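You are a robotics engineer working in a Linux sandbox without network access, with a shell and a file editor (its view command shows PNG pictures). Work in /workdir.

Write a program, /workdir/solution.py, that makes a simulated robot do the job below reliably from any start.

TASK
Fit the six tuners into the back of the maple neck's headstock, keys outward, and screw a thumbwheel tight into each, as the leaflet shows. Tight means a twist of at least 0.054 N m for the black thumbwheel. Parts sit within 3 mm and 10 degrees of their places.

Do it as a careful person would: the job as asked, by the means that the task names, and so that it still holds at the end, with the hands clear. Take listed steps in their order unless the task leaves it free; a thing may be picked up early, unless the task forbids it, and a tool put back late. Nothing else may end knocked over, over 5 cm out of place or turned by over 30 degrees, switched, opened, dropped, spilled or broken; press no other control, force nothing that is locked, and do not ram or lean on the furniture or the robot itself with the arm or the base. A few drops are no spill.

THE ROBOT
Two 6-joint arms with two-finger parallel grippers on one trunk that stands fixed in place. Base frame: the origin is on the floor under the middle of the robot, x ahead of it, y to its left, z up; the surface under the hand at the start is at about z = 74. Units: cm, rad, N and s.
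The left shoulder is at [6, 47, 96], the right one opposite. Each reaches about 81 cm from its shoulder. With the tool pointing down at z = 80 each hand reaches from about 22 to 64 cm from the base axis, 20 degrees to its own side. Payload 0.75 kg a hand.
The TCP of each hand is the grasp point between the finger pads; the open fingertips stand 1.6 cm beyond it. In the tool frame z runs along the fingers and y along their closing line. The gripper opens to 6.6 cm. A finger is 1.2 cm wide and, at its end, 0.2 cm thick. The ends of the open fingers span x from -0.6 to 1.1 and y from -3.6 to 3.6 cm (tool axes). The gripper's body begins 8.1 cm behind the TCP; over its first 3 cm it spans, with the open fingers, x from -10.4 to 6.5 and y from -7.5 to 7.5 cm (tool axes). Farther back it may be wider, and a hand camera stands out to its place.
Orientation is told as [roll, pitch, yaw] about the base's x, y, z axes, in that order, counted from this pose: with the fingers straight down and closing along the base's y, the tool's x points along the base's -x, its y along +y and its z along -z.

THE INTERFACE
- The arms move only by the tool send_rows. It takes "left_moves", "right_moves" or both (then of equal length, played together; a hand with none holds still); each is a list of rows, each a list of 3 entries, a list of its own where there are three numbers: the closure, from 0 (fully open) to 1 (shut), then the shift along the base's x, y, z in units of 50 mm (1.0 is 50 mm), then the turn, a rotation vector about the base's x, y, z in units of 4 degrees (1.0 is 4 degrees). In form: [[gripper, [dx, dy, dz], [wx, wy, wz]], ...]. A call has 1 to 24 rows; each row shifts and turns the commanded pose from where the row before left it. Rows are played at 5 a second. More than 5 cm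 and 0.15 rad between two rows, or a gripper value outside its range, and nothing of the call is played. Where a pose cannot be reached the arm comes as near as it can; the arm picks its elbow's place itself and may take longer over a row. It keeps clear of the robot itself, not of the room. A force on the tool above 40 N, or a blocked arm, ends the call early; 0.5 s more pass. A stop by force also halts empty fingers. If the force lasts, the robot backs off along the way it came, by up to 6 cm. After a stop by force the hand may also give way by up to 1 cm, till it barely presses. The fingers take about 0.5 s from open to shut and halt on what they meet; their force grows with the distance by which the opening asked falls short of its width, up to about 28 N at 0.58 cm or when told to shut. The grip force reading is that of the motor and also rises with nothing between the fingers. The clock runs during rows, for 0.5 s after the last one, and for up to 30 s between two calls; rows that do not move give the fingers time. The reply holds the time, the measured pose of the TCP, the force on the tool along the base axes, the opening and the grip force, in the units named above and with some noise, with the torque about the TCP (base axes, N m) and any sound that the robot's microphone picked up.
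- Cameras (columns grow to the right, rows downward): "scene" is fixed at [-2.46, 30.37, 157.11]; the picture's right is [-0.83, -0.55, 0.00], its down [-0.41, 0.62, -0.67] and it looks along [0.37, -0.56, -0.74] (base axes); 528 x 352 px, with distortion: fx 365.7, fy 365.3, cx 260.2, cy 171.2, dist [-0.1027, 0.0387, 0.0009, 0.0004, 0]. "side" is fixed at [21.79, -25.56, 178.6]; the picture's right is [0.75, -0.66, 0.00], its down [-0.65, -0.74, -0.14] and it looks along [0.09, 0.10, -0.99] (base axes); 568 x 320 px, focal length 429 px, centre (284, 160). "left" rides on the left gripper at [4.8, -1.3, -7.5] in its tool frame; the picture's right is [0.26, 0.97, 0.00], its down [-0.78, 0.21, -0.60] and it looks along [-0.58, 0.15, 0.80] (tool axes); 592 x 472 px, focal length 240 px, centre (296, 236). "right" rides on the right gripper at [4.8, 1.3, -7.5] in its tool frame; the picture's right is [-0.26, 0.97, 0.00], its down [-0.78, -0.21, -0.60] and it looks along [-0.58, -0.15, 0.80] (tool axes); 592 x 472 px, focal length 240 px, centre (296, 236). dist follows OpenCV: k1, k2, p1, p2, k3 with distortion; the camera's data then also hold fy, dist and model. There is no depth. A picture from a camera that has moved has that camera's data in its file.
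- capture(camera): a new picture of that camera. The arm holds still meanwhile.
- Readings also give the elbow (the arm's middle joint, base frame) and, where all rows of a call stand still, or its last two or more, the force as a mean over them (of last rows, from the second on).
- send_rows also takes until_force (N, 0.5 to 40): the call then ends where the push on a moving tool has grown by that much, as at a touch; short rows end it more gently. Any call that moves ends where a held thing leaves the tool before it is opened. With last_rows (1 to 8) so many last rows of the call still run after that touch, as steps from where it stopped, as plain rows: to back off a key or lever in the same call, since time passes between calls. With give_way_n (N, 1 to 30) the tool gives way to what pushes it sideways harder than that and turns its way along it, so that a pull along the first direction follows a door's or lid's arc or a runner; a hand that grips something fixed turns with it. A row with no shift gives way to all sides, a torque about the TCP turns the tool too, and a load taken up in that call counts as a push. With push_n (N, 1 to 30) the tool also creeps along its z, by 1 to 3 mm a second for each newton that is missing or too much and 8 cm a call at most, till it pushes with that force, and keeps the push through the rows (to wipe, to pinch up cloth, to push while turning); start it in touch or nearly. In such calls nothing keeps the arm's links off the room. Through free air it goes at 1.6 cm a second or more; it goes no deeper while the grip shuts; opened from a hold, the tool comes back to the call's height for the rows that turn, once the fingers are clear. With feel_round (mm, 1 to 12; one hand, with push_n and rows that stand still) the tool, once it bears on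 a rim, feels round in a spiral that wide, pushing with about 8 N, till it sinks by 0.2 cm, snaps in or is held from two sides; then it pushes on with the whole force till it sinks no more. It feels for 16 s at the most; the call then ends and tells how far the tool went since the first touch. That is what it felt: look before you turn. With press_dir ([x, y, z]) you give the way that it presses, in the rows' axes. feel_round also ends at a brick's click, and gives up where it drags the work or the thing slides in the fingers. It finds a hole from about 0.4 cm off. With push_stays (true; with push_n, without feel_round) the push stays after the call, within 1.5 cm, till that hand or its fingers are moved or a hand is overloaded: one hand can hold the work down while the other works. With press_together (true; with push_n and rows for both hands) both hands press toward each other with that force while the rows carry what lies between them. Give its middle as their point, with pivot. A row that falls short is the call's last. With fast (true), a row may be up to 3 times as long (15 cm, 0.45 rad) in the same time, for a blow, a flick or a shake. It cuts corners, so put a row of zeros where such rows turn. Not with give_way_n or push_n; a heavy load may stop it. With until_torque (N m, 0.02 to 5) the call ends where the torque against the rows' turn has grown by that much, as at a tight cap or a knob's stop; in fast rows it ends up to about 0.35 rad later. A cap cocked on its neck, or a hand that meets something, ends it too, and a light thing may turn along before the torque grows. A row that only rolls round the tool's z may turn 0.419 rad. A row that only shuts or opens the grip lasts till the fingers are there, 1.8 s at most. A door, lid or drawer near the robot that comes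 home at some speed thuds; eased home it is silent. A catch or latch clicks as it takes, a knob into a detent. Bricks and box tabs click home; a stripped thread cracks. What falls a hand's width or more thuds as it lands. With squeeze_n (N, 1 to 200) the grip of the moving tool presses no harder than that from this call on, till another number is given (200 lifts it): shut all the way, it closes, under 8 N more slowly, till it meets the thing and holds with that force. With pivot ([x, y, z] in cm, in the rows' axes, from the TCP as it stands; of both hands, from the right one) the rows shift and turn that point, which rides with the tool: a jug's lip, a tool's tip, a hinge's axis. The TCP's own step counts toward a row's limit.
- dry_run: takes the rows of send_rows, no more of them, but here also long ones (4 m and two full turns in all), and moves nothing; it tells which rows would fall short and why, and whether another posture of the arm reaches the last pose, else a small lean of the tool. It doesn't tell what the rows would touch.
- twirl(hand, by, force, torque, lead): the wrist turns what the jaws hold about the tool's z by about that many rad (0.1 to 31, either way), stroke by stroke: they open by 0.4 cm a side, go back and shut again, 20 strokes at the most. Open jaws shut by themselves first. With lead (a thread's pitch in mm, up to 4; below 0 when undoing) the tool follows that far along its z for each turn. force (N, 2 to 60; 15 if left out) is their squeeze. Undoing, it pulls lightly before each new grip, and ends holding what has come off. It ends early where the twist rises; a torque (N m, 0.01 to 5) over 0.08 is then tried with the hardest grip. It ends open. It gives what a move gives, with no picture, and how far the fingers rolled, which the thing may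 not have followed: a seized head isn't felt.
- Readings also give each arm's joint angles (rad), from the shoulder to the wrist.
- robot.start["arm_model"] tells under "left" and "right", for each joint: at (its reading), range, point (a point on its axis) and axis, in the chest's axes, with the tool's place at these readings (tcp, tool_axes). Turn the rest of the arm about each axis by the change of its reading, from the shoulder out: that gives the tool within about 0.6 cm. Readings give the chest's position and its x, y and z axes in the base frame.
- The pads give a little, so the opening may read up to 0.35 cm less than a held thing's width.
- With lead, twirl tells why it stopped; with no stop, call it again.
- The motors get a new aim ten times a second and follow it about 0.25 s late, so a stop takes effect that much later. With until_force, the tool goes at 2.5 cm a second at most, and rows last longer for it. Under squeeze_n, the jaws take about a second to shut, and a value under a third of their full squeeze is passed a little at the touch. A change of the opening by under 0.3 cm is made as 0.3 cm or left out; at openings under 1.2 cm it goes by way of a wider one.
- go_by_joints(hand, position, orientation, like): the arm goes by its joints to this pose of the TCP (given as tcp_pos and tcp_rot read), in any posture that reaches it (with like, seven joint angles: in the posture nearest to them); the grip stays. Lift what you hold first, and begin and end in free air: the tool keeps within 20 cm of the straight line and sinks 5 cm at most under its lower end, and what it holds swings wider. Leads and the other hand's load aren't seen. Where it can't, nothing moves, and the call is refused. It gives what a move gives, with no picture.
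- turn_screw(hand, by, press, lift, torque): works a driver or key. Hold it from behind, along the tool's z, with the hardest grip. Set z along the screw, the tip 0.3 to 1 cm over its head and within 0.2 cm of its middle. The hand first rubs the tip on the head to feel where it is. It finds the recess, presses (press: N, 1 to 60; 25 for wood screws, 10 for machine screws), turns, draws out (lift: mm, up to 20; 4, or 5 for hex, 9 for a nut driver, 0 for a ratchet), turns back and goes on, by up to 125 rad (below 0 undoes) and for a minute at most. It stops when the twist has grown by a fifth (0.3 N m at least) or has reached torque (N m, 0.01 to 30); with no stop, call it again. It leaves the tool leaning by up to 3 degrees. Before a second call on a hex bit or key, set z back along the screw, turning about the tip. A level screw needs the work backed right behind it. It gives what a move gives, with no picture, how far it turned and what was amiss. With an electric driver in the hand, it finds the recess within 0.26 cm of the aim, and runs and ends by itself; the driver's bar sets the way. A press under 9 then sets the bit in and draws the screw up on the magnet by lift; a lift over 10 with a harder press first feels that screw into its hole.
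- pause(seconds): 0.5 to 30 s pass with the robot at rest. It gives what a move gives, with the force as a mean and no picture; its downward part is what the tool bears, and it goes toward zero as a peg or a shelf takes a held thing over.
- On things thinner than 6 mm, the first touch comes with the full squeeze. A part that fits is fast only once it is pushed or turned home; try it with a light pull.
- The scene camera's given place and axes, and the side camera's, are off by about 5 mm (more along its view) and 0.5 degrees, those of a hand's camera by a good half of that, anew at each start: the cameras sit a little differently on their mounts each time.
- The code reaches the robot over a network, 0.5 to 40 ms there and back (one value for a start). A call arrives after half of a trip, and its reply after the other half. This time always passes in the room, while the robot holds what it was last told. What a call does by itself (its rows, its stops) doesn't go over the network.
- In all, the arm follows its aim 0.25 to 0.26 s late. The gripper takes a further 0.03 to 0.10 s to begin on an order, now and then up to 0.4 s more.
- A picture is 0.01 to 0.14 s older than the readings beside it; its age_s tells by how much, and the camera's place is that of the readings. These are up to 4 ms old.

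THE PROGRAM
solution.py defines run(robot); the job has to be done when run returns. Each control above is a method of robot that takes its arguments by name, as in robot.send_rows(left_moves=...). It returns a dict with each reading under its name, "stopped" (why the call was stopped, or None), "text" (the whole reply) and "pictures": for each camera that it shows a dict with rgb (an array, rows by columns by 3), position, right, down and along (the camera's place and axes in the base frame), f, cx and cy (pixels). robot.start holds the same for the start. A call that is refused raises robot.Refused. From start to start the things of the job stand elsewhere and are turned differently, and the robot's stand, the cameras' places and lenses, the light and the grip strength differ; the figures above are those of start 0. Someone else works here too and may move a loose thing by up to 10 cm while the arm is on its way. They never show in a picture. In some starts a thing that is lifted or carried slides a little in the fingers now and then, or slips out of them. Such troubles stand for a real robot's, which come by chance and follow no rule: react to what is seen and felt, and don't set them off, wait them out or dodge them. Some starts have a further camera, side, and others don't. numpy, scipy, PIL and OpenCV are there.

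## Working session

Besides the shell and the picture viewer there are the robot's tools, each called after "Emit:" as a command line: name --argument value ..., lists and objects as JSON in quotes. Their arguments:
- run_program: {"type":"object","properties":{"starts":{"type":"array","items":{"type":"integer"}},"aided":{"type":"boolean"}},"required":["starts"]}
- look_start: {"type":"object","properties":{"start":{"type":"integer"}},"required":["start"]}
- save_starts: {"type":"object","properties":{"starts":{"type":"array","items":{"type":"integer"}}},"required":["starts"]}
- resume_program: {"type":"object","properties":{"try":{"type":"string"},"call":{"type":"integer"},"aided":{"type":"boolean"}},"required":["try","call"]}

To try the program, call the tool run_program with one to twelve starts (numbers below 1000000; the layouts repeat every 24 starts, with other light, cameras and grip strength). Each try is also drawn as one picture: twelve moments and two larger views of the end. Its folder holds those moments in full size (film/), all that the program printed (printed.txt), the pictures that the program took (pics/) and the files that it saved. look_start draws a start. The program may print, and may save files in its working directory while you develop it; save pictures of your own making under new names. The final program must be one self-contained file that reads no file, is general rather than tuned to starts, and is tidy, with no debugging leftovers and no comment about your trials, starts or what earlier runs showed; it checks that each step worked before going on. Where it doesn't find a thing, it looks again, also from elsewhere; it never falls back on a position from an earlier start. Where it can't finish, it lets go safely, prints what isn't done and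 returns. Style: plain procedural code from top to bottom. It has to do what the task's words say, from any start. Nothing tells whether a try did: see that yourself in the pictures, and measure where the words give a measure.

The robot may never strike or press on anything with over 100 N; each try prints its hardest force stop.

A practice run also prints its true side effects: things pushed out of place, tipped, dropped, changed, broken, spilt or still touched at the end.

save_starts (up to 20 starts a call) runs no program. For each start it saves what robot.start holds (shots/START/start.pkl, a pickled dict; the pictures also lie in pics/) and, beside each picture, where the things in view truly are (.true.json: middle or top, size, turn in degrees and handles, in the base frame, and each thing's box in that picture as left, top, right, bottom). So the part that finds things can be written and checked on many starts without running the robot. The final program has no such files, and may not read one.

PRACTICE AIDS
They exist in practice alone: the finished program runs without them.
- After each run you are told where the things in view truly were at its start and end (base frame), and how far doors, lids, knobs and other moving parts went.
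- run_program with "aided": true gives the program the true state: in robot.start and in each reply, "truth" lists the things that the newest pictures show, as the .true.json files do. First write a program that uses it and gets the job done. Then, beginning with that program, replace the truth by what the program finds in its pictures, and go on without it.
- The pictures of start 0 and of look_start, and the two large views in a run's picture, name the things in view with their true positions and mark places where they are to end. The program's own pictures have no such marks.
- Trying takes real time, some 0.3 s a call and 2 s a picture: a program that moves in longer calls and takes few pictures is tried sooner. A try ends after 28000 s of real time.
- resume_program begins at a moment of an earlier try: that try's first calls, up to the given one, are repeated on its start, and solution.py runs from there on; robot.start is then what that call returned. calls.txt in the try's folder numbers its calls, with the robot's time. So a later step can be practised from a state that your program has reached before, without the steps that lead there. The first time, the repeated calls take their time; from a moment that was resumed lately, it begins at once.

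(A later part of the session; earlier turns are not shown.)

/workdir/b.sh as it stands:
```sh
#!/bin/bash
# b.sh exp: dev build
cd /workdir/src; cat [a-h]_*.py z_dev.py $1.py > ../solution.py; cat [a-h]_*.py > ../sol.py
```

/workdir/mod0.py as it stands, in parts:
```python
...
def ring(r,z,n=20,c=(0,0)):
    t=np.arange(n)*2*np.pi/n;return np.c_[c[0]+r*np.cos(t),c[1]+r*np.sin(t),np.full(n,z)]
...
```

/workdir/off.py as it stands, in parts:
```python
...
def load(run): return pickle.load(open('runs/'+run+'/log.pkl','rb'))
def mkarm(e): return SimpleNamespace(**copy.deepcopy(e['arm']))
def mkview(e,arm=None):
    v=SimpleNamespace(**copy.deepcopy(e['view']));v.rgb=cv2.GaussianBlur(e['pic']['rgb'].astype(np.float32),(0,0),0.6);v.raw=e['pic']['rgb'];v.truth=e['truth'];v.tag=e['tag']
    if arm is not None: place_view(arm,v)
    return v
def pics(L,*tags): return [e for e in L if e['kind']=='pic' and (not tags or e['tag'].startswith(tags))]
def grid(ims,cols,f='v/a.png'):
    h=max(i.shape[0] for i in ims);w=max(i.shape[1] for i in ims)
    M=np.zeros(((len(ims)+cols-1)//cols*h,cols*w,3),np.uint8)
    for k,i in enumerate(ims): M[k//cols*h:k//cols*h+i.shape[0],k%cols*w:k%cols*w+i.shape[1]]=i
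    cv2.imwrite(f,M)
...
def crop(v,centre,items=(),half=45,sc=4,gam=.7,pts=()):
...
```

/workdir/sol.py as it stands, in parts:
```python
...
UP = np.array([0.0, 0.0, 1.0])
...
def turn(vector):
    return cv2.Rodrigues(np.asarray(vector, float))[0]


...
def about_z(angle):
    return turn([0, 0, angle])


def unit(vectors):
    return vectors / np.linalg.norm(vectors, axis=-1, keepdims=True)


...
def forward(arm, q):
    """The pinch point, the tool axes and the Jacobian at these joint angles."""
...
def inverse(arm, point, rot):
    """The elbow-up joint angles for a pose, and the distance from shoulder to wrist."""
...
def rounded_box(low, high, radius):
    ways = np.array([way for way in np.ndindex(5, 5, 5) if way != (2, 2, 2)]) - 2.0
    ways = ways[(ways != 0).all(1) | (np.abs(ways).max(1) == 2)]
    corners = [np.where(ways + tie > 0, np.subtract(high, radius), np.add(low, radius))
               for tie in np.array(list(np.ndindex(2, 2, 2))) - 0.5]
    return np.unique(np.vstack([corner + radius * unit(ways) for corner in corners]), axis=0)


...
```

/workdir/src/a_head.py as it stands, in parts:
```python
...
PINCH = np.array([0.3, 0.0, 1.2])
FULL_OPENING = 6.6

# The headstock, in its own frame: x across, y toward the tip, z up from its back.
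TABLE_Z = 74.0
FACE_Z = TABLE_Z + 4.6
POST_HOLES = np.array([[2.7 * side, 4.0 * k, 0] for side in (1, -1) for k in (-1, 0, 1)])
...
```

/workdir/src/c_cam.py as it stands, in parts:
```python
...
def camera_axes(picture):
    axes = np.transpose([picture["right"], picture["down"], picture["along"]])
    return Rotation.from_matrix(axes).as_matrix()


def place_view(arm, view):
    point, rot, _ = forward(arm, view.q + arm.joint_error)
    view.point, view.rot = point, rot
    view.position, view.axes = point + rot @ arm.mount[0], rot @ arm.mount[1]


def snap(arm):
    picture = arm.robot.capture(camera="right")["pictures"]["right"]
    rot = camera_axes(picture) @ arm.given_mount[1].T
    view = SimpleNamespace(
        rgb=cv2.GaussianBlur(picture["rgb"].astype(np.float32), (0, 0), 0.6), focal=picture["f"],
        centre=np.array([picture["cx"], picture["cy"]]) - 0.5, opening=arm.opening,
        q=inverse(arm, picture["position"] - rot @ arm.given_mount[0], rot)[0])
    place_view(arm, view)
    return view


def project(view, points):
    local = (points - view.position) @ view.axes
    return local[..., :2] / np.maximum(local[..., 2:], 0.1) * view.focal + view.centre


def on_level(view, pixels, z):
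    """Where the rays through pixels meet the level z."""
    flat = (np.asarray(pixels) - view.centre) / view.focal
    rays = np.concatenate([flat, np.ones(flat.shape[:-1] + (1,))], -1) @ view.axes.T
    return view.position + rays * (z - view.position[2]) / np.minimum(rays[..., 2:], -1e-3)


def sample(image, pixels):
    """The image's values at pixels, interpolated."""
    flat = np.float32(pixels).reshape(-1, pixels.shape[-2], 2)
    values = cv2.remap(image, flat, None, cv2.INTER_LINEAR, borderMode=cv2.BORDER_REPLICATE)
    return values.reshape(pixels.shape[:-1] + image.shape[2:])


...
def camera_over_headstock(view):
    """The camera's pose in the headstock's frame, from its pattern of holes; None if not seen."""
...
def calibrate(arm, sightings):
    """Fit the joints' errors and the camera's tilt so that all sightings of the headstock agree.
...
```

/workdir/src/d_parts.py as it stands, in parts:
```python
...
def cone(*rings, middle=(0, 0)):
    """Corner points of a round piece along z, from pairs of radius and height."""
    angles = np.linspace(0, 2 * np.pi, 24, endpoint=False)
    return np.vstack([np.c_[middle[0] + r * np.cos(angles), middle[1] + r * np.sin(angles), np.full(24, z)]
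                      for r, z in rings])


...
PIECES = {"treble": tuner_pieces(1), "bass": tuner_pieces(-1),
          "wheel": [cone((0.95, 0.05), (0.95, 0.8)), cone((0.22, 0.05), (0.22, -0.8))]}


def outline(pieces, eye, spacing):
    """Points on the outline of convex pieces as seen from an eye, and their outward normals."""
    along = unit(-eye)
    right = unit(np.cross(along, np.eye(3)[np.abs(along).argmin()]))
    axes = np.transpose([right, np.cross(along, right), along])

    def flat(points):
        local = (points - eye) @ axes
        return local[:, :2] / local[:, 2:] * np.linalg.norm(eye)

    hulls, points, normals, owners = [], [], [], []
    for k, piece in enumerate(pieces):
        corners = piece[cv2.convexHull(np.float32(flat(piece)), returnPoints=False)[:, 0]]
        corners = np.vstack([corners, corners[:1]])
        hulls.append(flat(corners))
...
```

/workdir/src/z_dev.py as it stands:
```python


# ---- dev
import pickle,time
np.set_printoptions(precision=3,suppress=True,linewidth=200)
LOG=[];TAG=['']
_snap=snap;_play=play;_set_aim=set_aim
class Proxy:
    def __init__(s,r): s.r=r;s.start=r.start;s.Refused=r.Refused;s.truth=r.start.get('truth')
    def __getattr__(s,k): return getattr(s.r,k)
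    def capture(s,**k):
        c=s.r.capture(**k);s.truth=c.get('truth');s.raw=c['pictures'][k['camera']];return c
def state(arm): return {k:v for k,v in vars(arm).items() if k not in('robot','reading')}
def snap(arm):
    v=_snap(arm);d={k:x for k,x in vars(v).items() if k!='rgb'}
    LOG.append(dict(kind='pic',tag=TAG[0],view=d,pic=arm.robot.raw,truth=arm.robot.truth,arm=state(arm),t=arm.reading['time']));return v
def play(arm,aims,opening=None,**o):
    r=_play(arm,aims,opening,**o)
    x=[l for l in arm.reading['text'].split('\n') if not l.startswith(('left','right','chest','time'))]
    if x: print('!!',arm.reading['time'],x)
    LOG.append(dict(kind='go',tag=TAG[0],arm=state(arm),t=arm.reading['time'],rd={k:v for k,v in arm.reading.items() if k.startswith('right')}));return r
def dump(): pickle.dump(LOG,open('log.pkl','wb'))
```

View /workdir/v/a.png

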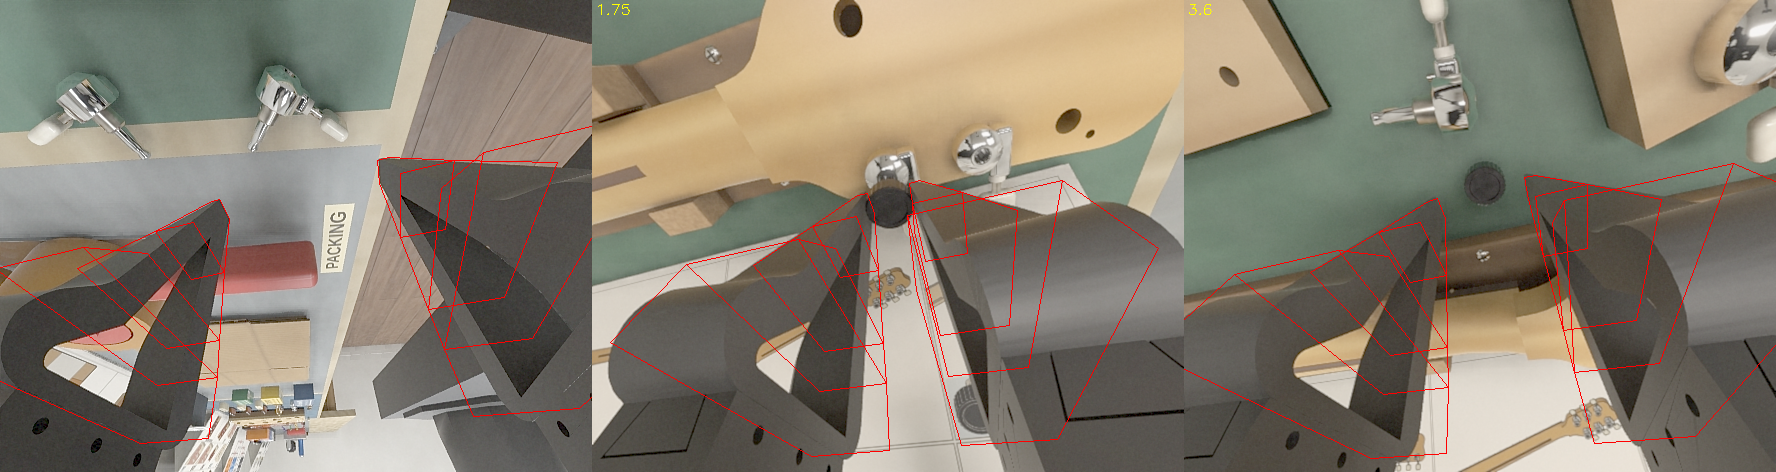

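```bash
cd /workdir; python3 - <<'EOF'
import re
s=open('src/a_head.py').read()
s=s.replace("FULL_OPENING = 6.6\n","""FULL_OPENING = 6.6
# Sections of a finger in the tool frame: z, least x, greatest x, thickness.
FINGER = np.array([[1.62, -0.19, 0.79, 0.4], [-0.9, -1.12, 1.3, 1.46], [-3.2, -2.0, 1.95, 2.0],
                   [-4.4, -2.45, 3.0, 2.1], [-6.2, -2.8, 3.0, 2.1]])
""")
open('src/a_head.py','w').write(s)
s=open('src/c_cam.py').read()
a=s.index('def place_view');b=s.index('def project')
s=s[:a]+'''def place_view(arm, view):
    """Work out where the camera was, and which pixels the fingers leave free."""
    view.point, view.rot, _ = forward(arm, view.q + arm.joint_error)
    view.position, view.axes = view.point + view.rot @ arm.mount[0], view.rot @ arm.mount[1]
    free = np.zeros(view.rgb.shape[:2], np.uint8)
    free[:360] = 1
    sections = finger_sections(view.opening)
    for piece in np.concatenate([sections[:, :-1], sections[:, 1:]], 2).reshape(-1, 8, 3):
        pixels = project(view, view.point + piece @ view.rot.T)
        cv2.fillConvexPoly(free, cv2.convexHull(np.int32(pixels.round())), 0)
    view.free = np.float32(cv2.erode(free, np.ones((5, 5), np.uint8), borderValue=0))


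def finger_sections(opening):
    """The corners of both fingers, section by section, about the pinch point."""
    return np.array([[[[x, side * (opening / 2 + y), z] for x, y in ((a, 0), (a, thick), (b, thick), (b, 0))]
                      for z, a, b, thick in FINGER] for side in (-1, 1)]) - PINCH


def snap(arm):
    picture = arm.robot.capture(camera="right")["pictures"]["right"]
    rot = camera_axes(picture) @ arm.given_mount[1].T
    rgb = cv2.GaussianBlur(picture["rgb"].astype(np.float32), (0, 0), 0.6)
    view = SimpleNamespace(
        rgb=rgb, tone=np.log(rgb + 25), edges=None, focal=picture["f"], opening=arm.opening,
        centre=np.array([picture["cx"], picture["cy"]]) - 0.5,
        q=inverse(arm, picture["position"] - rot @ arm.given_mount[0], rot)[0])
    place_view(arm, view)
    return view


'''+s[b:]
open('src/c_cam.py','w').write(s)
s=open('src/z_dev.py').read()
s=s.replace("if k!='rgb'}","if k not in('rgb','tone','free','edges')}")
open('src/z_dev.py','w').write(s)
s=open('off.py').read()
s=s.replace("v.raw=e['pic']['rgb'];","v.tone=np.log(v.rgb+25);v.edges=None;v.raw=e['pic']['rgb'];")
s+='''
def calibrated(L):
    P=pics(L,'head','find');arm=mkarm(P[-1]);arm.reading=None
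    V=[mkview(e,arm) for e in P];obs=[(v,camera_over_headstock(v)) for v in V]
    nr=sol.note_reading;sol.note_reading=lambda *a:0
    head=calibrate(arm,[o for o in obs if o[1] is not None]);sol.note_reading=nr
    return arm,head
def cached(run):
    import os
    L=load(run);f=f'runs/{run}/cal.pkl'
    if not os.path.exists(f): pickle.dump(calibrated(L),open(f,'wb'))
    return (L,)+pickle.load(open(f,'rb'))
'''
open('off.py','w').write(s)
EOF
./b.sh x1; cat > t26.py <<'EOF'
from off import *
def glitter(v):
    g=v.tone.mean(2);gx=cv2.Sobel(g,-1,1,0)/8;gy=cv2.Sobel(g,-1,0,1)/8
    a,b,c=(cv2.GaussianBlur(x,(0,0),4) for x in(gx*gx,gx*gy,gy*gy))
    return np.sqrt(np.maximum((a+c)/2-np.sqrt(((a-c)/2)**2+b*b),0))
def chroma(v):
    return np.dstack([v.tone[...,0]-v.tone[...,1],v.tone[...,2]-v.tone[...,1]])
ims=[]
for s in(0,12,15,2,4,19):
    L,arm,head=cached(f'018_start{s}');V=[mkview(e,arm) for e in pics(L,'survey')]
    x,y=np.meshgrid(np.arange(-32,6,.25),np.arange(-58,22,.25),indexing='ij')
    row=[]
    for z in(75.3,78.0):
        X=np.dstack([x+head.point[0],y+head.point[1],x*0+z]);vals=[];cols=[]
        for v in V:
            p=project(v,X);ok=(sample(v.free,p)>.9)&(np.linalg.norm(X-v.position,axis=2)<36)
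            vals.append(np.where(ok,sample(glitter(v),p),np.nan));cols.append(np.where(ok[...,None],sample(v.rgb,p),np.nan))
        n=np.isfinite(vals).sum(0)
        m=np.nan_to_num(np.exp(np.nanmean(np.log(np.array(vals)+.005),0)))*(n>=2)
        row.append(cv2.cvtColor(np.uint8(np.clip(m*2500,0,255)),cv2.COLOR_GRAY2BGR))
        if z<76: row.append(np.uint8(np.nan_to_num(np.nanmedian(cols,0)))[...,::-1]);row.append(cv2.applyColorMap(np.uint8(n*40),cv2.COLORMAP_JET))
    ims+=[cv2.resize(r,None,fx=1.4,fy=1.4) for r in row]
grid(ims,4)
EOF
python3 t26.py 2>/dev/null
```

```text
(no output)
```

View /workdir/v/a.png

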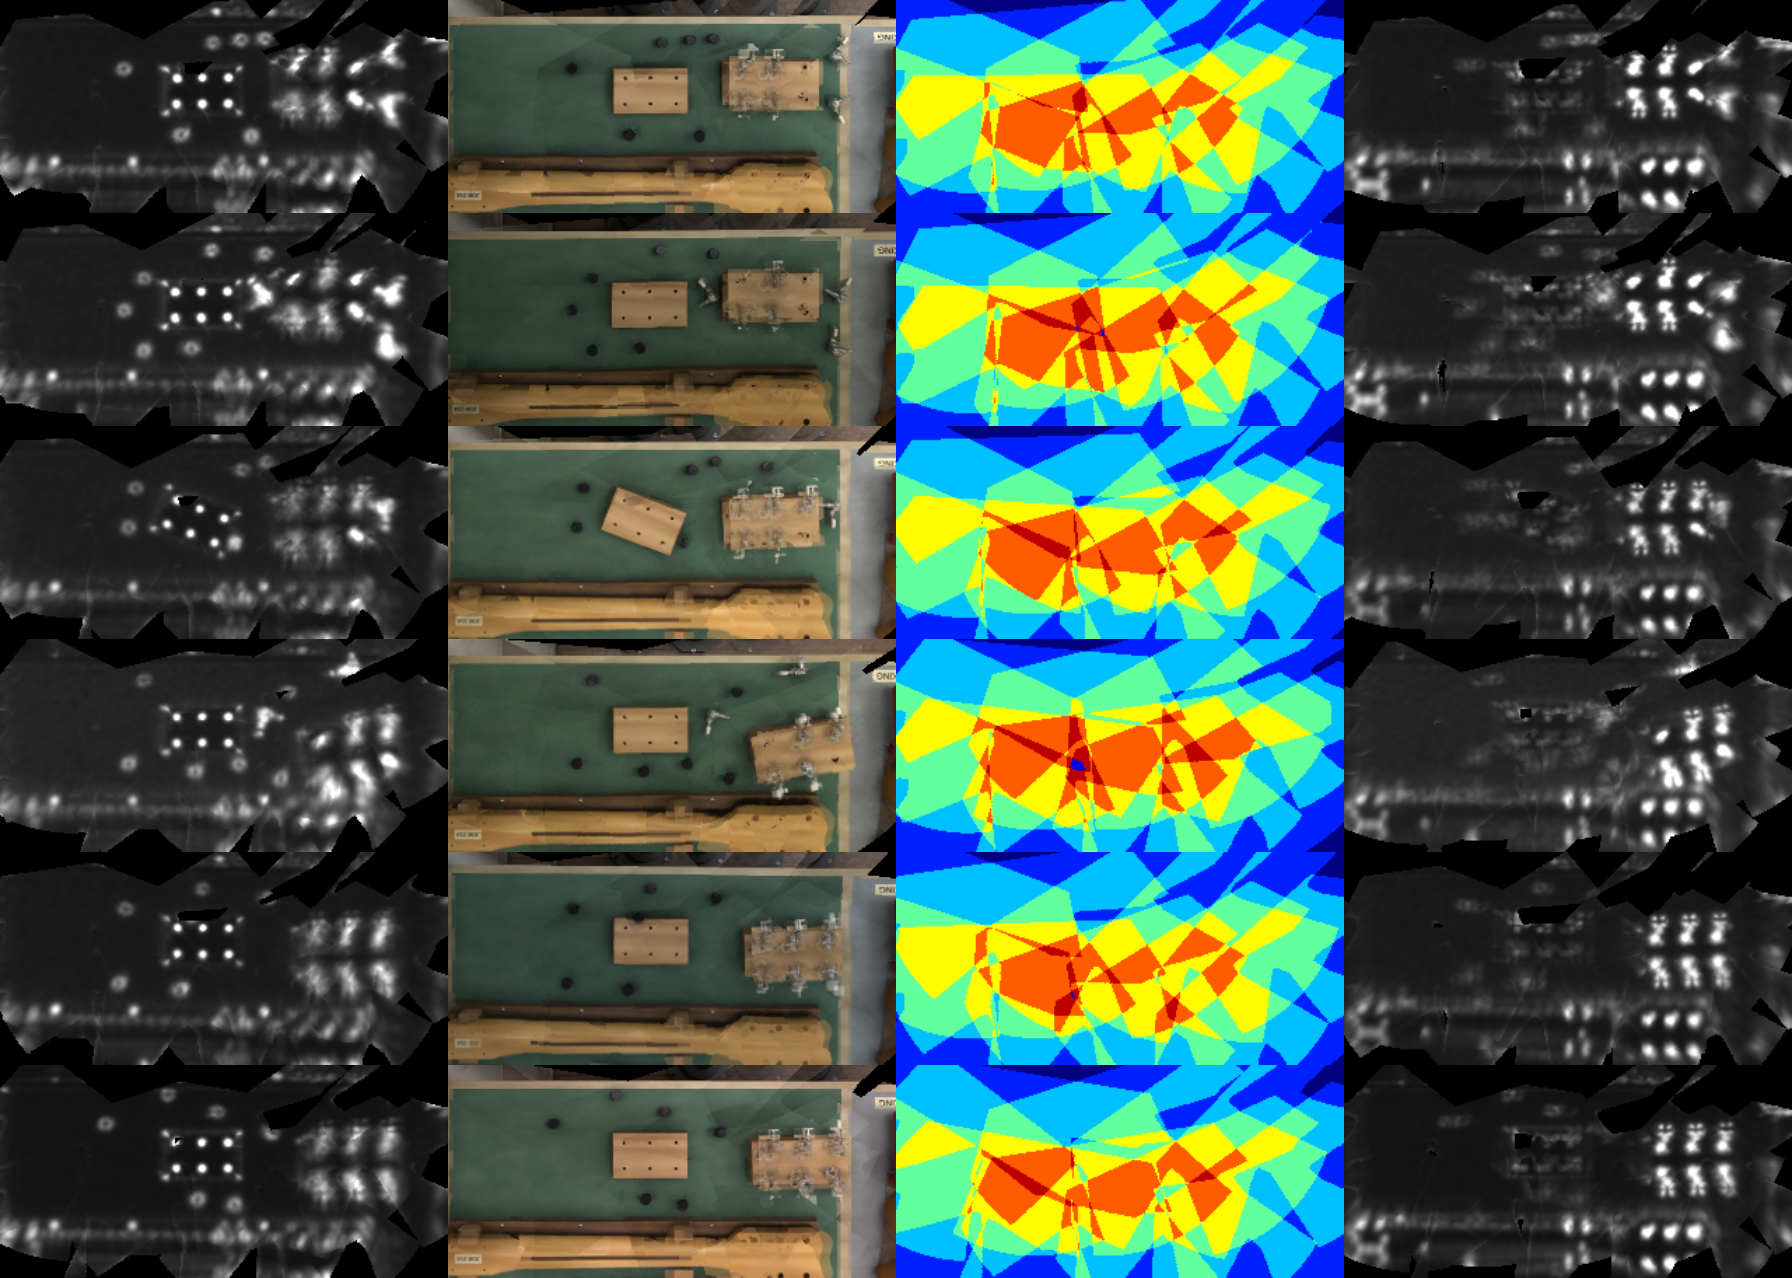

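```bash
cd /workdir; cat >> src/d_parts.py <<'EOF'
# ---------------------------------------------------------------- finding parts in pictures

def resting(kind, up):
    """The axes of a part that rests with this direction of its own upward, and its origin's height."""
    up = unit(np.array(up, float) * [1, -1 if kind == "bass" else 1, 1])
    rot = Rotation.align_vectors([UP], [up])[0].as_matrix()
    return rot, -(np.vstack(PIECES[kind]) @ up).min()


def across(along):
    """Two axes square to a direction, and that direction, as columns."""
    along = unit(along)
    right = unit(np.cross(along, np.eye(3)[np.abs(along).argmin()]))
    return np.transpose([right, np.cross(along, right), along])


EYES = unit(Rotation.random(400, random_state=0).apply(UP))
OUTLINES = {}


def rough_outlines(kind):
    """Outlines of 48 points each, as seen from all of the directions in EYES."""
    if kind not in OUTLINES:
        rings = [np.hstack(outline(PIECES[kind], 20 * eye, 0.08)) for eye in EYES]
        OUTLINES[kind] = np.array([ring[np.linspace(0, len(ring) - 1, 48).astype(int)] for ring in rings])
    return OUTLINES[kind]


def sees(view, point, within=36):
    return np.linalg.norm(point - view.position) < within and sample(view.free, project(view, point[None]))[0] > 0.9


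def edge_patch(view, middle):
    """For 16 directions, where near a place an edge has a calm background beyond it; 10 px a cm."""
    axes = across(middle - view.position)
    grid = np.dstack(np.meshgrid(*2 * [np.arange(-140, 140) / 20 + 0.025]))
    pixels = project(view, middle + grid @ axes[:, :2].T)
    tone = cv2.resize(sample(view.tone, pixels), (140, 140), interpolation=cv2.INTER_AREA)
    free = sample(view.free, pixels[::2, ::2]) > 0.9
    slopes = np.stack([cv2.Sobel(tone, -1, 1, 0), cv2.Sobel(tone, -1, 0, 1)], -1) / 8
    steep = np.sqrt((slopes ** 2).sum((2, 3)))
    busy = cv2.blur(steep, (3, 3))
    maps = []
    for angle in np.arange(16) * np.pi / 8:
        way = np.float32([np.cos(angle), np.sin(angle)])
        along = np.linalg.norm(slopes @ way, axis=2)
        beyond = cv2.warpAffine(busy, np.c_[np.eye(2), -3.5 * way], (140, 140), borderValue=1)
        edge = along / (along + 0.07 + 1.5 * beyond) * (along / (steep + 1e-6)) ** 8 * free
        edge = cv2.GaussianBlur(cv2.dilate(edge, np.ones((3, 3), np.uint8)), (0, 0), 0.8)
        maps.append(np.where(free, edge, 0.25))
    return axes, np.float32(maps)


def search(views, spot, guesses, span):
    """Slide guesses of (kind, axes, origin's height) about a spot; the best fitting ones, best first."""
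    steps = np.arange(-span, span + 0.01, 0.25)
    shifts = np.array([[x, y, 0] for x in steps for y in steps])
    patches = [(view, *edge_patch(view, spot)) for view in views]
    found = []
    for kind, rot, height in guesses:
        yaws = [0] if kind == "wheel" and abs(rot[2, 2]) > 0.99 else np.radians(np.arange(0, 360, 10))
        rots = np.array([about_z(yaw) @ rot for yaw in yaws])
        origins = np.c_[spot[:2] - (rots @ [0, 0, 0.4])[:, :2], np.full(len(rots), height)]
        score = 0
        for view, axes, maps in patches:
            rings = rough_outlines(kind)[((view.position - spot) @ rots @ EYES.T).argmax(1)]
            local = (rings[..., :3] @ rots.transpose(0, 2, 1) + origins[:, None] - view.position) @ axes
            normals = rings[..., 3:] @ rots.transpose(0, 2, 1) @ axes
            pixels = local[..., :2] / local[..., 2:] * np.linalg.norm(spot - view.position) * 10 + 69.5
            way = np.round(np.arctan2(normals[..., 1], normals[..., 0]) * 8 / np.pi) % 16
            index = (way * 140 * 140 + pixels.round() @ [1, 140]).astype(np.int32)
            moves = ((shifts @ axes[:, :2] * 10).round() @ [1, 140]).astype(np.int32)
            score = score + maps.take(index[..., None] + moves, mode="clip").mean(1) / len(views)
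        k, j = np.unravel_index(score.argmax(), score.shape)
        found.append(SimpleNamespace(kind=kind, point=origins[k] + shifts[j], rot=rots[k], score=score[k, j]))
    return sorted(found, key=lambda part: -part.score)


def nearest_edges(view, points, normals, reach):
    """How far along each normal (cm) a likely outline edge lies within reach, and how likely it is."""
    pixels = project(view, points)
    slant = np.linalg.norm(project(view, points + 0.01 * normals) - pixels, axis=1) / 0.01
    count = int(reach * np.median(slant) / 0.5) + 2
    steps = np.arange(-count - 4, count + 10) * 0.5 / slant[:, None]
    line = project(view, points[:, None] + steps[..., None] * normals[:, None])
    steep = 2 * np.linalg.norm(ndimage.gaussian_filter1d(sample(view.tone, line), 1, axis=1, order=1), axis=2)
    beyond = np.roll(ndimage.uniform_filter1d(steep, 5, axis=1), -7, axis=1)
    likely = steep / (steep + 0.04 + 1.5 * beyond) * (steep == ndimage.maximum_filter1d(steep, 5, axis=1))
    near = (likely * np.exp(-(steps / (reach + 0.5 / slant[:, None])) ** 2))[:, 4:-9]
    rows, best = np.arange(len(points)), near.argmax(1) + 4
    a, b, c = (steep[rows, best + k] for k in (-1, 0, 1))
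    offset = steps[rows, best] + np.clip(0.5 * (a - c) / np.minimum(a - 2 * b + c, -1e-6), -1, 1) * 0.5 / slant
    free = (sample(view.free, line[:, count + 2:count + 9:3]) > 0.9).all(1)
    return offset, likely[rows, best], free


def fit_part(part, views, slack=(0.5, 0.5, 0.5, 0.2, 0.2, 0.2), reaches=(0.35, 0.25, 0.18, 0.12, 0.1)):
    """Move a part till its outline lies on the views' edges; slack is how far it may shift and turn.

    The score is the share of the outline that edges bear out.
    """
    point, rot, change = part.point, part.rot, np.zeros(6)
    for reach in reaches:
        rows, offsets, weights = [], [], []
        for view in views:
            points, normals = outline(PIECES[part.kind], (view.position - point) @ rot,
                                      0.1 if part.kind == "wheel" else 0.14)
            points, normals = points @ rot.T, normals @ rot.T
            offset, likely, free = nearest_edges(view, point + points, normals, reach)
            rows.append(np.c_[normals, np.cross(points, normals)][free])
            offsets.append(offset[free])
            weights.append(np.clip((likely[free] - 0.2) / 0.35, 0, 1))
        rows, offsets, weights = np.vstack(rows), np.concatenate(offsets), np.concatenate(weights)
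        step, hold = np.zeros(6), (0.15 / np.array(slack)) ** 2
        for _ in range(4):
            weight = weights / (1 + ((offsets - rows @ step) / (0.5 * reach)) ** 2) ** 2
            step = np.linalg.solve(rows.T * weight @ rows + np.diag(hold), rows.T * weight @ offsets - hold * change)
        point, rot, change = point + step[:3], turn(step[3:]) @ rot, change + step
    score = (weights * np.exp(-((offsets - rows @ step) / 0.1) ** 2)).sum() / max(len(weights), 15)
    return SimpleNamespace(kind=part.kind, point=point, rot=rot, score=score)


def cornerness(view):
    gray = view.tone.mean(2)
    dx, dy = cv2.Sobel(gray, -1, 1, 0) / 8, cv2.Sobel(gray, -1, 0, 1) / 8
    a, b, c = (cv2.GaussianBlur(product, (0, 0), 4) for product in (dx * dx, dx * dy, dy * dy))
    return np.sqrt(np.maximum((a + c) / 2 - np.hypot((a - c) / 2, b), 0))


def busy_spots(views, cells, height):
    """Places at a height where all views show fine detail, the busiest first."""
    points = np.dstack([cells, np.full(cells.shape[:2], height)])
    total, count = 0, 0
    for view in views:
        pixels = project(view, points)
        seen = (sample(view.free, pixels) > 0.9) & (np.linalg.norm(points - view.position, axis=2) < 36)
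        total, count = total + seen * np.log(sample(cornerness(view), pixels) + 0.005), count + seen
    detail = ndimage.gaussian_filter(np.exp(total / np.maximum(count, 1)) * (count > 1), 1.5)
    peaks = (detail == ndimage.maximum_filter(detail, 7)) & (detail > 0.018)
    return [(points[i, j], detail[i, j]) for i, j in np.argwhere(peaks)]


def rests_on(kinds, level):
    return [(kind, rot, level + height) for kind in kinds
            for rot, height in (resting(kind, up) for up in RESTS[kind])]


EOF
python3 - <<'EOF'
s=open('/workdir/src/d_parts.py').read()
s=s.replace('''    along = unit(-eye)
    right = unit(np.cross(along, np.eye(3)[np.abs(along).argmin()]))
    axes = np.transpose([right, np.cross(along, right), along])

    def flat''','''    axes = across(-eye)

    def flat''')
s=s.replace('''def outline(pieces''','''# The directions of their own that point upward when parts lie loose.
TUNER_RESTS = [(0.987, 0.163, 0), (0.92, 0.115, 0.39), (-0.965, -0.26, 0), (-0.93, -0.28, 0.25),
               (0.07, -0.13, -0.99), (0.5, 0.045, -0.865), (-0.49, -0.21, -0.84), (0.35, 0.935, 0),
               (0, -0.63, 0.78)]
RESTS = {"treble": TUNER_RESTS, "bass": TUNER_RESTS, "wheel": [(0, 0, 1), (1, 0, 0), (0.76, 0, 0.65), (0, 0, -1)]}


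def outline(pieces''').replace('''cone((0.22, 0.05), (0.22, -0.8))]}


# The dir''','''cone((0.22, 0.05), (0.22, -0.8))]}
# The dir''')
open('/workdir/src/d_parts.py','w').write(s)
EOF
./b.sh x1; cat > t27.py <<'EOF'
from off import *
ims=[]
for s in eval(sys.argv[1]):
    L,arm,head=cached(f'018_start{s}');P=pics(L,'tuner')
    for k in range(0,len(P),3):
        V=[mkview(e,arm) for e in P[k:k+3]]
        # target: truth nearest to view centre
        T=[t for t in V[0].truth if 'side tuner' in t['name']]
        t=min(T,key=lambda t:sum(np.linalg.norm(project(v,np.array(t['centre']))-[296,128]) for v in V))
        c=np.array(t['centre']);lying=t['tilt']>20
        S=busy_spots(V,np.dstack(np.meshgrid(c[0]+np.arange(-3,3,.25),c[1]+np.arange(-3,3,.25),indexing='ij')),75.3 if lying else 78)
        spot=max(S,key=lambda s:s[1])[0]
        t0=time.time()
        G=rests_on(('treble','bass'),74)+[(k_,np.eye(3),77.2) for k_ in('treble','bass')]
        F=search(V,spot,G,1.25);t1=time.time()
        R=sorted([fit_part(f,V) for f in F[:4]],key=lambda p:-p.score);b=R[0]
        print(s,t['name'][:6],c,t['tilt'],'coarse',[(f.kind[0],round(float(f.score),2)) for f in F[:4]],'fine',[(f.kind[0],round(f.score,2)) for f in R],b.point,b.rot[2],round(t1-t0,2),round(time.time()-t1,2))
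        ims+=[crop(v,b.point+b.rot@[-.4,1.2*(1 if b.kind=='treble' else -1),0],pts=[b.point+outline(PIECES[b.kind],(v.position-b.point)@b.rot,.14)[0]@b.rot.T],half=65,sc=2) for v in V[:2]]
grid(ims[:28],7)
EOF
python3 t27.py '(0,12,15,2,4,19)'
```

```text
0 treble [31.5  7.7 75.3] 90 coarse [('t', 0.47), ('t', 0.41), ('b', 0.4), ('b', 0.38)] fine [('t', np.float64(0.79)), ('t', np.float64(0.71)), ('b', np.float64(0.66)), ('b', np.float64(0.57))] [32.148  6.321 75.311] [0.988 0.154 0.014] 1.45 0.13
0 bass s [41.5  7.4 75.3] 90 coarse [('b', 0.5), ('b', 0.43), ('t', 0.42), ('t', 0.39)] fine [('b', np.float64(0.79)), ('t', np.float64(0.65)), ('b', np.float64(0.61)), ('t', np.float64(0.51))] [40.118  6.194 75.382] [ 0.991 -0.131 -0.   ] 0.1 0.13
0 treble [40.5 -5.5 76.6] 0 coarse [('t', 0.6), ('b', 0.38), ('t', 0.32), ('b', 0.32)] fine [('t', np.float64(0.79)), ('b', np.float64(0.47)), ('t', np.float64(0.45)), ('b', np.float64(0.41))] [38.748 -5.93  77.164] [-0.038  0.     0.999] 0.1 0.13
0 bass s [33.1 -5.5 76.6] 0 coarse [('b', 0.58), ('t', 0.4), ('t', 0.36), ('t', 0.35)] fine [('b', np.float64(0.8)), ('t', np.float64(0.59)), ('t', np.float64(0.44)), ('t', np.float64(0.42))] [34.411 -5.903 77.116] [-0.066  0.027  0.997] 0.1 0.13
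12 treble [45.1  6.9 75.3] 90 coarse [('t', 0.49), ('b', 0.41), ('t', 0.39), ('b', 0.37)] fine [('t', np.float64(0.83)), ('b', np.float64(0.67)), ('b', np.float64(0.64)), ('t', np.float64(0.55))] [45.492  6.818 75.461] [ 0.991  0.135 -0.002] 0.1 0.13
12 bass s [35.5  6.5 75.3] 90 coarse [('b', 0.46), ('b', 0.41), ('t', 0.4), ('t', 0.4)] fine [('b', np.float64(0.72)), ('t', np.float64(0.55)), ('b', np.float64(0.54)), ('t', np.float64(0.54))] [35.906  6.913 75.544] [ 0.992 -0.128  0.022] 0.1 0.13
12 bass s [ 36.5 -17.4  74.8] 64 coarse [('t', 0.47), ('b', 0.46), ('t', 0.44), ('b', 0.43)] fine [('b', np.float64(0.72)), ('t', np.float64(0.63)), ('t', np.float64(0.59)), ('b', np.float64(0.59))] [ 36.437 -15.524  75.304] [ 0.896 -0.109  0.43 ] 0.1 0.13
12 treble [40.5 -5.5 76.6] 0 coarse [('t', 0.56), ('b', 0.36), ('b', 0.33), ('b', 0.33)] fine [('t', np.float64(0.75)), ('b', np.float64(0.5)), ('b', np.float64(0.43)), ('b', np.float64(0.42))] [37.952 -5.336 77.246] [-0.099 -0.027  0.995] 0.1 0.12
12 bass s [33.1 -5.5 76.6] 0 coarse [('b', 0.55), ('t', 0.36), ('t', 0.35), ('t', 0.35)] fine [('b', np.float64(0.7)), ('t', np.float64(0.51)), ('t', np.float64(0.43)), ('t', np.float64(0.4))] [33.537 -5.275 77.201] [-0.105  0.014  0.994] 0.1 0.12
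15 treble [37.8  4.6 75.3] 90 coarse [('t', 0.49), ('b', 0.43), ('b', 0.41), ('t', 0.4)] fine [('t', np.float64(0.77)), ('b', np.float64(0.65)), ('t', np.float64(0.62)), ('b', np.float64(0.55))] [37.01   5.419 75.335] [ 0.988  0.152 -0.025] 0.1 0.13
15 treble [42.3 -5.2 76.6] 0 coarse [('t', 0.54), ('b', 0.38), ('t', 0.33), ('b', 0.32)] fine [('t', np.float64(0.76)), ('b', np.float64(0.52)), ('t', np.float64(0.43)), ('b', np.float64(0.38))] [41.504 -5.605 77.083] [-0.066  0.004  0.998] 0.11 0.13
15 bass s [34.8  0.  76.6] 0 coarse [('b', 0.57), ('t', 0.36), ('b', 0.36), ('t', 0.34)] fine [('b', np.float64(0.79)), ('t', np.float64(0.49)), ('t', np.float64(0.44)), ('b', np.float64(0.43))] [36.842 -0.334 77.167] [-0.055  0.017  0.998] 0.1 0.13
15 bass s [ 35.2 -11.   76.6] 0 coarse [('b', 0.55), ('t', 0.38), ('b', 0.35), ('t', 0.35)] fine [('b', np.float64(0.8)), ('t', np.float64(0.52)), ('b', np.float64(0.43)), ('t', np.float64(0.41))] [ 37.347 -11.29   77.223] [-0.046  0.019  0.999] 0.1 0.12
2 treble [37.  -1.8 75.3] 90 coarse [('b', 0.48), ('b', 0.48), ('t', 0.47), ('t', 0.47)] fine [('t', np.float64(0.7)), ('b', np.float64(0.6)), ('b', np.float64(0.57)), ('t', np.float64(0.54))] [37.813  0.052 75.433] [ 0.989  0.145 -0.023] 0.1 0.13
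2 bass s [ 47.1 -15.2  75.3] 90 coarse [('b', 0.55), ('t', 0.49), ('b', 0.46), ('t', 0.44)] fine [('b', np.float64(0.73)), ('t', np.float64(0.66)), ('t', np.float64(0.65)), ('b', np.float64(0.63))] [ 45.925 -15.211  75.561] [ 0.992 -0.123  0.002] 0.1 0.12
2 treble [54.9  0.3 76.6] 0 coarse [('t', 0.4), ('b', 0.32), ('b', 0.27), ('b', 0.26)] fine [('t', np.float64(0.61)), ('b', np.float64(0.47)), ('b', np.float64(0.4)), ('b', np.float64(0.37))] [53.856 -0.205 77.087] [0.016 0.036 0.999] 0.1 0.12
2 bass s [46.7  4.5 76.6] 0 coarse [('b', 0.46), ('t', 0.33), ('b', 0.33), ('t', 0.31)] fine [('b', np.float64(0.69)), ('t', np.float64(0.49)), ('t', np.float64(0.46)), ('b', np.float64(0.36))] [48.547  4.454 77.142] [-0.    -0.013  1.   ] 0.1 0.13
4 treble [43.1  3.8 76.6] 0 coarse [('t', 0.47), ('b', 0.36), ('b', 0.29), ('t', 0.29)] fine [('t', np.float64(0.66)), ('b', np.float64(0.46)), ('b', np.float64(0.35)), ('t', np.float64(0.33))] [41.953  2.687 77.124] [0.008 0.041 0.999] 0.1 0.12
4 treble [43.6 -7.2 76.6] 0 coarse [('t', 0.55), ('b', 0.39), ('t', 0.33), ('b', 0.32)] fine [('t', np.float64(0.71)), ('b', np.float64(0.48)), ('t', np.float64(0.42)), ('b', np.float64(0.38))] [42.308 -8.356 77.101] [-0.063  0.019  0.998] 0.1 0.12
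4 bass s [36.  -2.  76.6] 0 coarse [('b', 0.59), ('t', 0.39), ('t', 0.36), ('b', 0.36)] fine [('b', np.float64(0.74)), ('t', np.float64(0.47)), ('t', np.float64(0.42)), ('b', np.float64(0.41))] [37.726 -2.905 77.238] [-0.158  0.057  0.986] 0.1 0.12
19 treble [42.5  0.  76.6] 0 coarse [('t', 0.53), ('b', 0.35), ('b', 0.33), ('b', 0.3)] fine [('t', np.float64(0.79)), ('b', np.float64(0.47)), ('b', np.float64(0.42)), ('b', np.float64(0.34))] [41.33  -0.25  77.136] [-0.018  0.01   1.   ] 0.1 0.12
19 treble [ 42.9 -11.   76.6] 0 coarse [('t', 0.59), ('b', 0.38), ('b', 0.36), ('b', 0.33)] fine [('t', np.float64(0.79)), ('b', np.float64(0.47)), ('b', np.float64(0.39)), ('b', np.float64(0.36))] [ 41.691 -11.267  77.029] [-0.063  0.031  0.998] 0.1 0.12
19 bass s [35.3 -5.7 76.6] 0 coarse [('b', 0.56), ('t', 0.4), ('t', 0.35), ('t', 0.34)] fine [('b', np.float64(0.79)), ('t', np.float64(0.48)), ('t', np.float64(0.44)), ('t', np.float64(0.39))] [37.099 -5.845 77.222] [-0.086  0.029  0.996] 0.1 0.12
```

View /workdir/v/a.png

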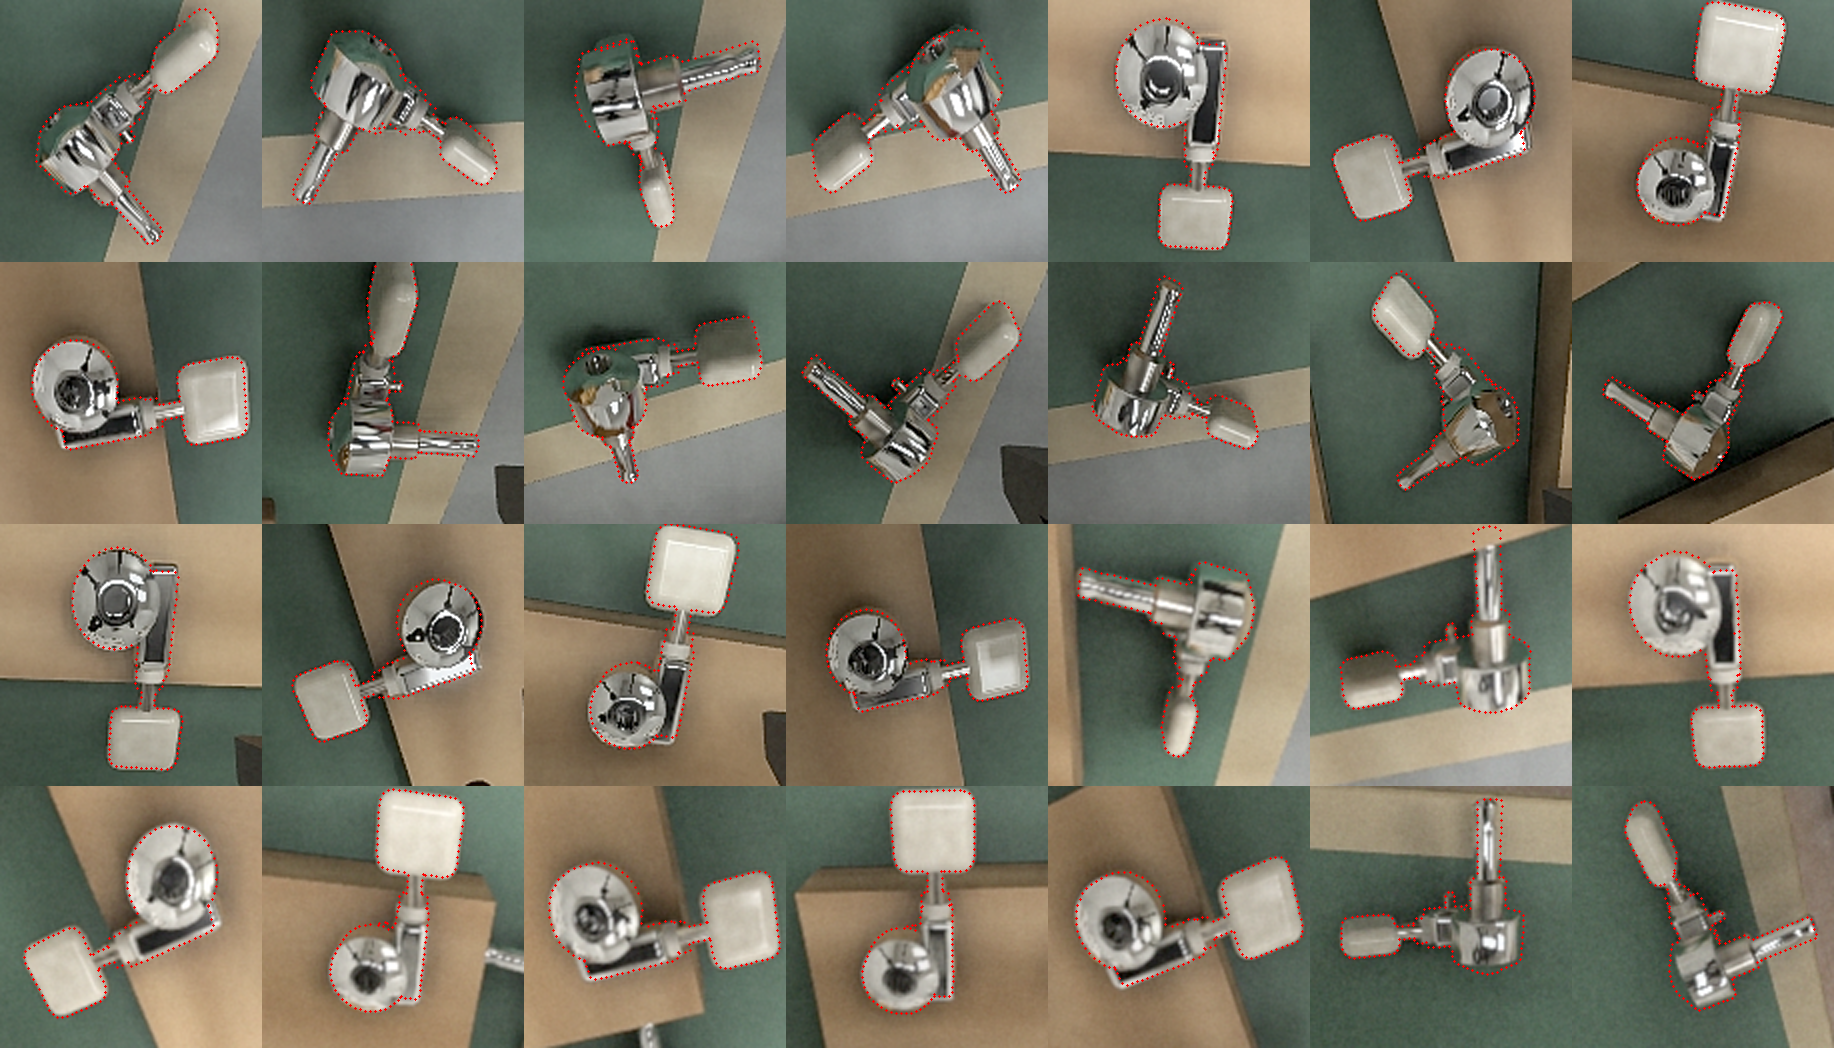

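```bash
cd /workdir; cat > t28.py <<'EOF'
from off import *
def pieces(m,side):
    g=SimpleNamespace(**m)
    p=[rounded_box([g.kx-g.kw,g.ky0,g.kz-g.kt],[g.kx+g.kw,g.ky1,g.kz+g.kt],g.kr),cone((g.r,0),(g.r,g.h),(g.rt,g.top)),rounded_box([g.bx0,g.by0,0],[g.bx1,g.by1,g.bz],.1),
       cone((g.cr,g.by1),(g.cr,g.cy),middle=(g.kx,g.kz))[:,[0,2,1]],cone((g.sr,g.cy),(g.sr,g.ky0),middle=(g.kx,g.kz))[:,[0,2,1]],
       cone((g.rb,0),(g.rb,-g.lb)),cone((g.rp,0),(g.rp,-g.lp)),cone((.12,0),(.12,-g.pl),middle=(g.px,g.py))]
    return [x*[1,side,1] for x in p]
m=dict(kx=-.9,kw=.9,ky0=2.35,ky1=3.87,kz=.5,kt=.35,kr=.28,r=.95,h=1.05,rt=.4,top=1.4,bx0=-1.3,bx1=-.55,by0=-.55,by1=1.55,bz=.9,cr=.33,cy=1.85,sr=.17,rb=.45,lb=.9,rp=.28,lp=2.6,pl=.4,px=-1.05,py=.8)
def setm(m):
    for k,s in(('treble',1),('bass',-1)): PIECES[k]=pieces(m,s);PIECES[k+'S']=PIECES[k][:5]
D=[]
for s in (0,12,15,2,4,19):
    L,arm,head=cached(f'018_start{s}');P=pics(L,'tuner')
    for k in range(0,len(P),3):
        V=[mkview(e,arm) for e in P[k:k+3]]
        T=[t for t in V[0].truth if 'side tuner' in t['name']]
        t=min(T,key=lambda t:sum(np.linalg.norm(project(v,np.array(t['centre']))-[296,128]) for v in V))
        c=np.array(t['centre']);lying=t['tilt']>20
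        S=busy_spots(V,np.dstack(np.meshgrid(c[0]+np.arange(-3,3,.25),c[1]+np.arange(-3,3,.25),indexing='ij')),75.3 if lying else 78)
        spot=max(S,key=lambda s:s[1])[0];kind=t['name'].split()[0]
        F=search(V,spot,rests_on((kind,),74)[:2] if lying else [(kind,np.eye(3),77.2)],1.25)
        b=max([fit_part(f,V) for f in F],key=lambda p:p.score)
        if not lying: b=F[0];b.kind+='S'
        for v in V: v.rgb=None
        D.append([b,V,lying])
def total(upd=False):
    s=0
    for d in D:
        b,V,lying=d
        r=fit_part(b,V,slack=(.5,.5,.5,.2,.2,.2) if lying else (.5,.5,.03,.002,.002,.2),reaches=(.3,.2,.12,.1) if upd else(.12,.1));s+=r.score
        if upd: d[0]=r
    return s/len(D)
setm(m);total(True);best=total();print(best)
for rnd,st in enumerate((.05,.04,.03,.02)):
    for k in m:
        sc=[]
        for d in(-st,st):
            setm(dict(m,**{k:m[k]+d}));sc.append(total())
        cur=sc[0]+sc[1]-2*best
        d=np.clip(-st*(sc[1]-sc[0])/(2*cur),-1.5*st,1.5*st) if cur<0 else st*np.sign(sc[1]-sc[0])*(max(sc)>best+.001)
        m[k]+=d;setm(m);best=total()
    total(True);best=total();print(best,{k:round(float(v),2) for k,v in m.items()},flush=True)
for b,V,lying in D:
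    r=fit_part(b,V);print(r.kind,round(r.score,2),r.point,r.rot[2])
EOF
time python3 t28.py
```

```text
0.7605958631200727
0.7837995702495257 {'kx': -0.9, 'kw': 0.91, 'ky0': 2.3, 'ky1': 3.88, 'kz': 0.48, 'kt': 0.34, 'kr': 0.29, 'r': 0.94, 'h': 1.0, 'rt': 0.35, 'top': 1.4, 'bx0': -1.31, 'bx1': -0.57, 'by0': -0.6, 'by1': 1.54, 'bz': 0.91, 'cr': 0.34, 'cy': 1.8, 'sr': 0.19, 'rb': 0.47, 'lb': 0.86, 'rp': 0.25, 'lp': 2.55, 'pl': 0.38, 'px': -1.03, 'py': 0.82}
0.7958286149742037 {'kx': -0.92, 'kw': 0.91, 'ky0': 2.3, 'ky1': 3.9, 'kz': 0.49, 'kt': 0.35, 'kr': 0.3, 'r': 0.94, 'h': 1.0, 'rt': 0.36, 'top': 1.4, 'bx0': -1.32, 'bx1': -0.58, 'by0': -0.66, 'by1': 1.5, 'bz': 0.92, 'cr': 0.4, 'cy': 1.74, 'sr': 0.19, 'rb': 0.47, 'lb': 0.85, 'rp': 0.24, 'lp': 2.56, 'pl': 0.37, 'px': -1.03, 'py': 0.82}
0.8026474457485758 {'kx': -0.93, 'kw': 0.91, 'ky0': 2.3, 'ky1': 3.9, 'kz': 0.48, 'kt': 0.35, 'kr': 0.31, 'r': 0.94, 'h': 1.04, 'rt': 0.37, 'top': 1.4, 'bx0': -1.31, 'bx1': -0.58, 'by0': -0.71, 'by1': 1.47, 'bz': 0.91, 'cr': 0.35, 'cy': 1.71, 'sr': 0.19, 'rb': 0.47, 'lb': 0.85, 'rp': 0.23, 'lp': 2.51, 'pl': 0.37, 'px': -1.03, 'py': 0.82}
0.8090169787963937 {'kx': -0.93, 'kw': 0.91, 'ky0': 2.27, 'ky1': 3.9, 'kz': 0.48, 'kt': 0.35, 'kr': 0.33, 'r': 0.93, 'h': 1.02, 'rt': 0.37, 'top': 1.4, 'bx0': -1.32, 'bx1': -0.6, 'by0': -0.72, 'by1': 1.44, 'bz': 0.93, 'cr': 0.37, 'cy': 1.7, 'sr': 0.19, 'rb': 0.47, 'lb': 0.88, 'rp': 0.26, 'lp': 2.51, 'pl': 0.36, 'px': -1.03, 'py': 0.82}
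treble 0.82 [32.152  6.317 75.348] [ 0.989  0.15  -0.   ]
bass 0.85 [40.118  6.172 75.407] [ 0.991 -0.134 -0.013]
trebleS 0.87 [38.775 -5.968 77.193] [-0.017 -0.002  1.   ]
bassS 0.87 [34.376 -5.968 77.166] [-0.008  0.012  1.   ]
treble 0.87 [45.493  6.81  75.48 ] [0.99  0.137 0.007]
bass 0.75 [35.872  6.865 75.623] [ 0.993 -0.119  0.018]
bass 0.76 [ 36.452 -15.54   75.344] [ 0.891 -0.098  0.442]
trebleS 0.79 [37.952 -5.388 77.275] [-0.033 -0.01   0.999]
bassS 0.75 [33.491 -5.378 77.284] [-0.005 -0.004  1.   ]
treble 0.79 [36.998  5.419 75.358] [ 0.987  0.158 -0.029]
trebleS 0.84 [41.523 -5.674 77.107] [0.013 0.018 1.   ]
bassS 0.89 [36.851 -0.389 77.161] [-0.004  0.009  1.   ]
bassS 0.86 [ 37.35  -11.318  77.173] [-0.027  0.001  1.   ]
treble 0.77 [37.735  0.042 75.528] [ 0.99   0.139 -0.008]
bass 0.8 [ 45.903 -15.211  75.567] [ 0.991 -0.13  -0.003]
trebleS 0.7 [53.851 -0.197 77.167] [-0.005  0.012  1.   ]
bassS 0.79 [48.569  4.437 77.161] [ 0.005 -0.004  1.   ]
trebleS 0.71 [41.946  2.657 77.161] [0.014 0.043 0.999]
trebleS 0.8 [42.303 -8.407 77.149] [-0.037  0.016  0.999]
bassS 0.79 [37.699 -2.948 77.24 ] [-0.12   0.052  0.991]
trebleS 0.85 [41.326 -0.273 77.161] [-0.014  0.01   1.   ]
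trebleS 0.86 [ 41.655 -11.247  77.155] [-0.063  0.002  0.998]
bassS 0.87 [37.094 -5.911 77.227] [-0.016  0.019  1.   ]
real	1m20.208s
user	1m19.765s
sys	0m0.448s
```

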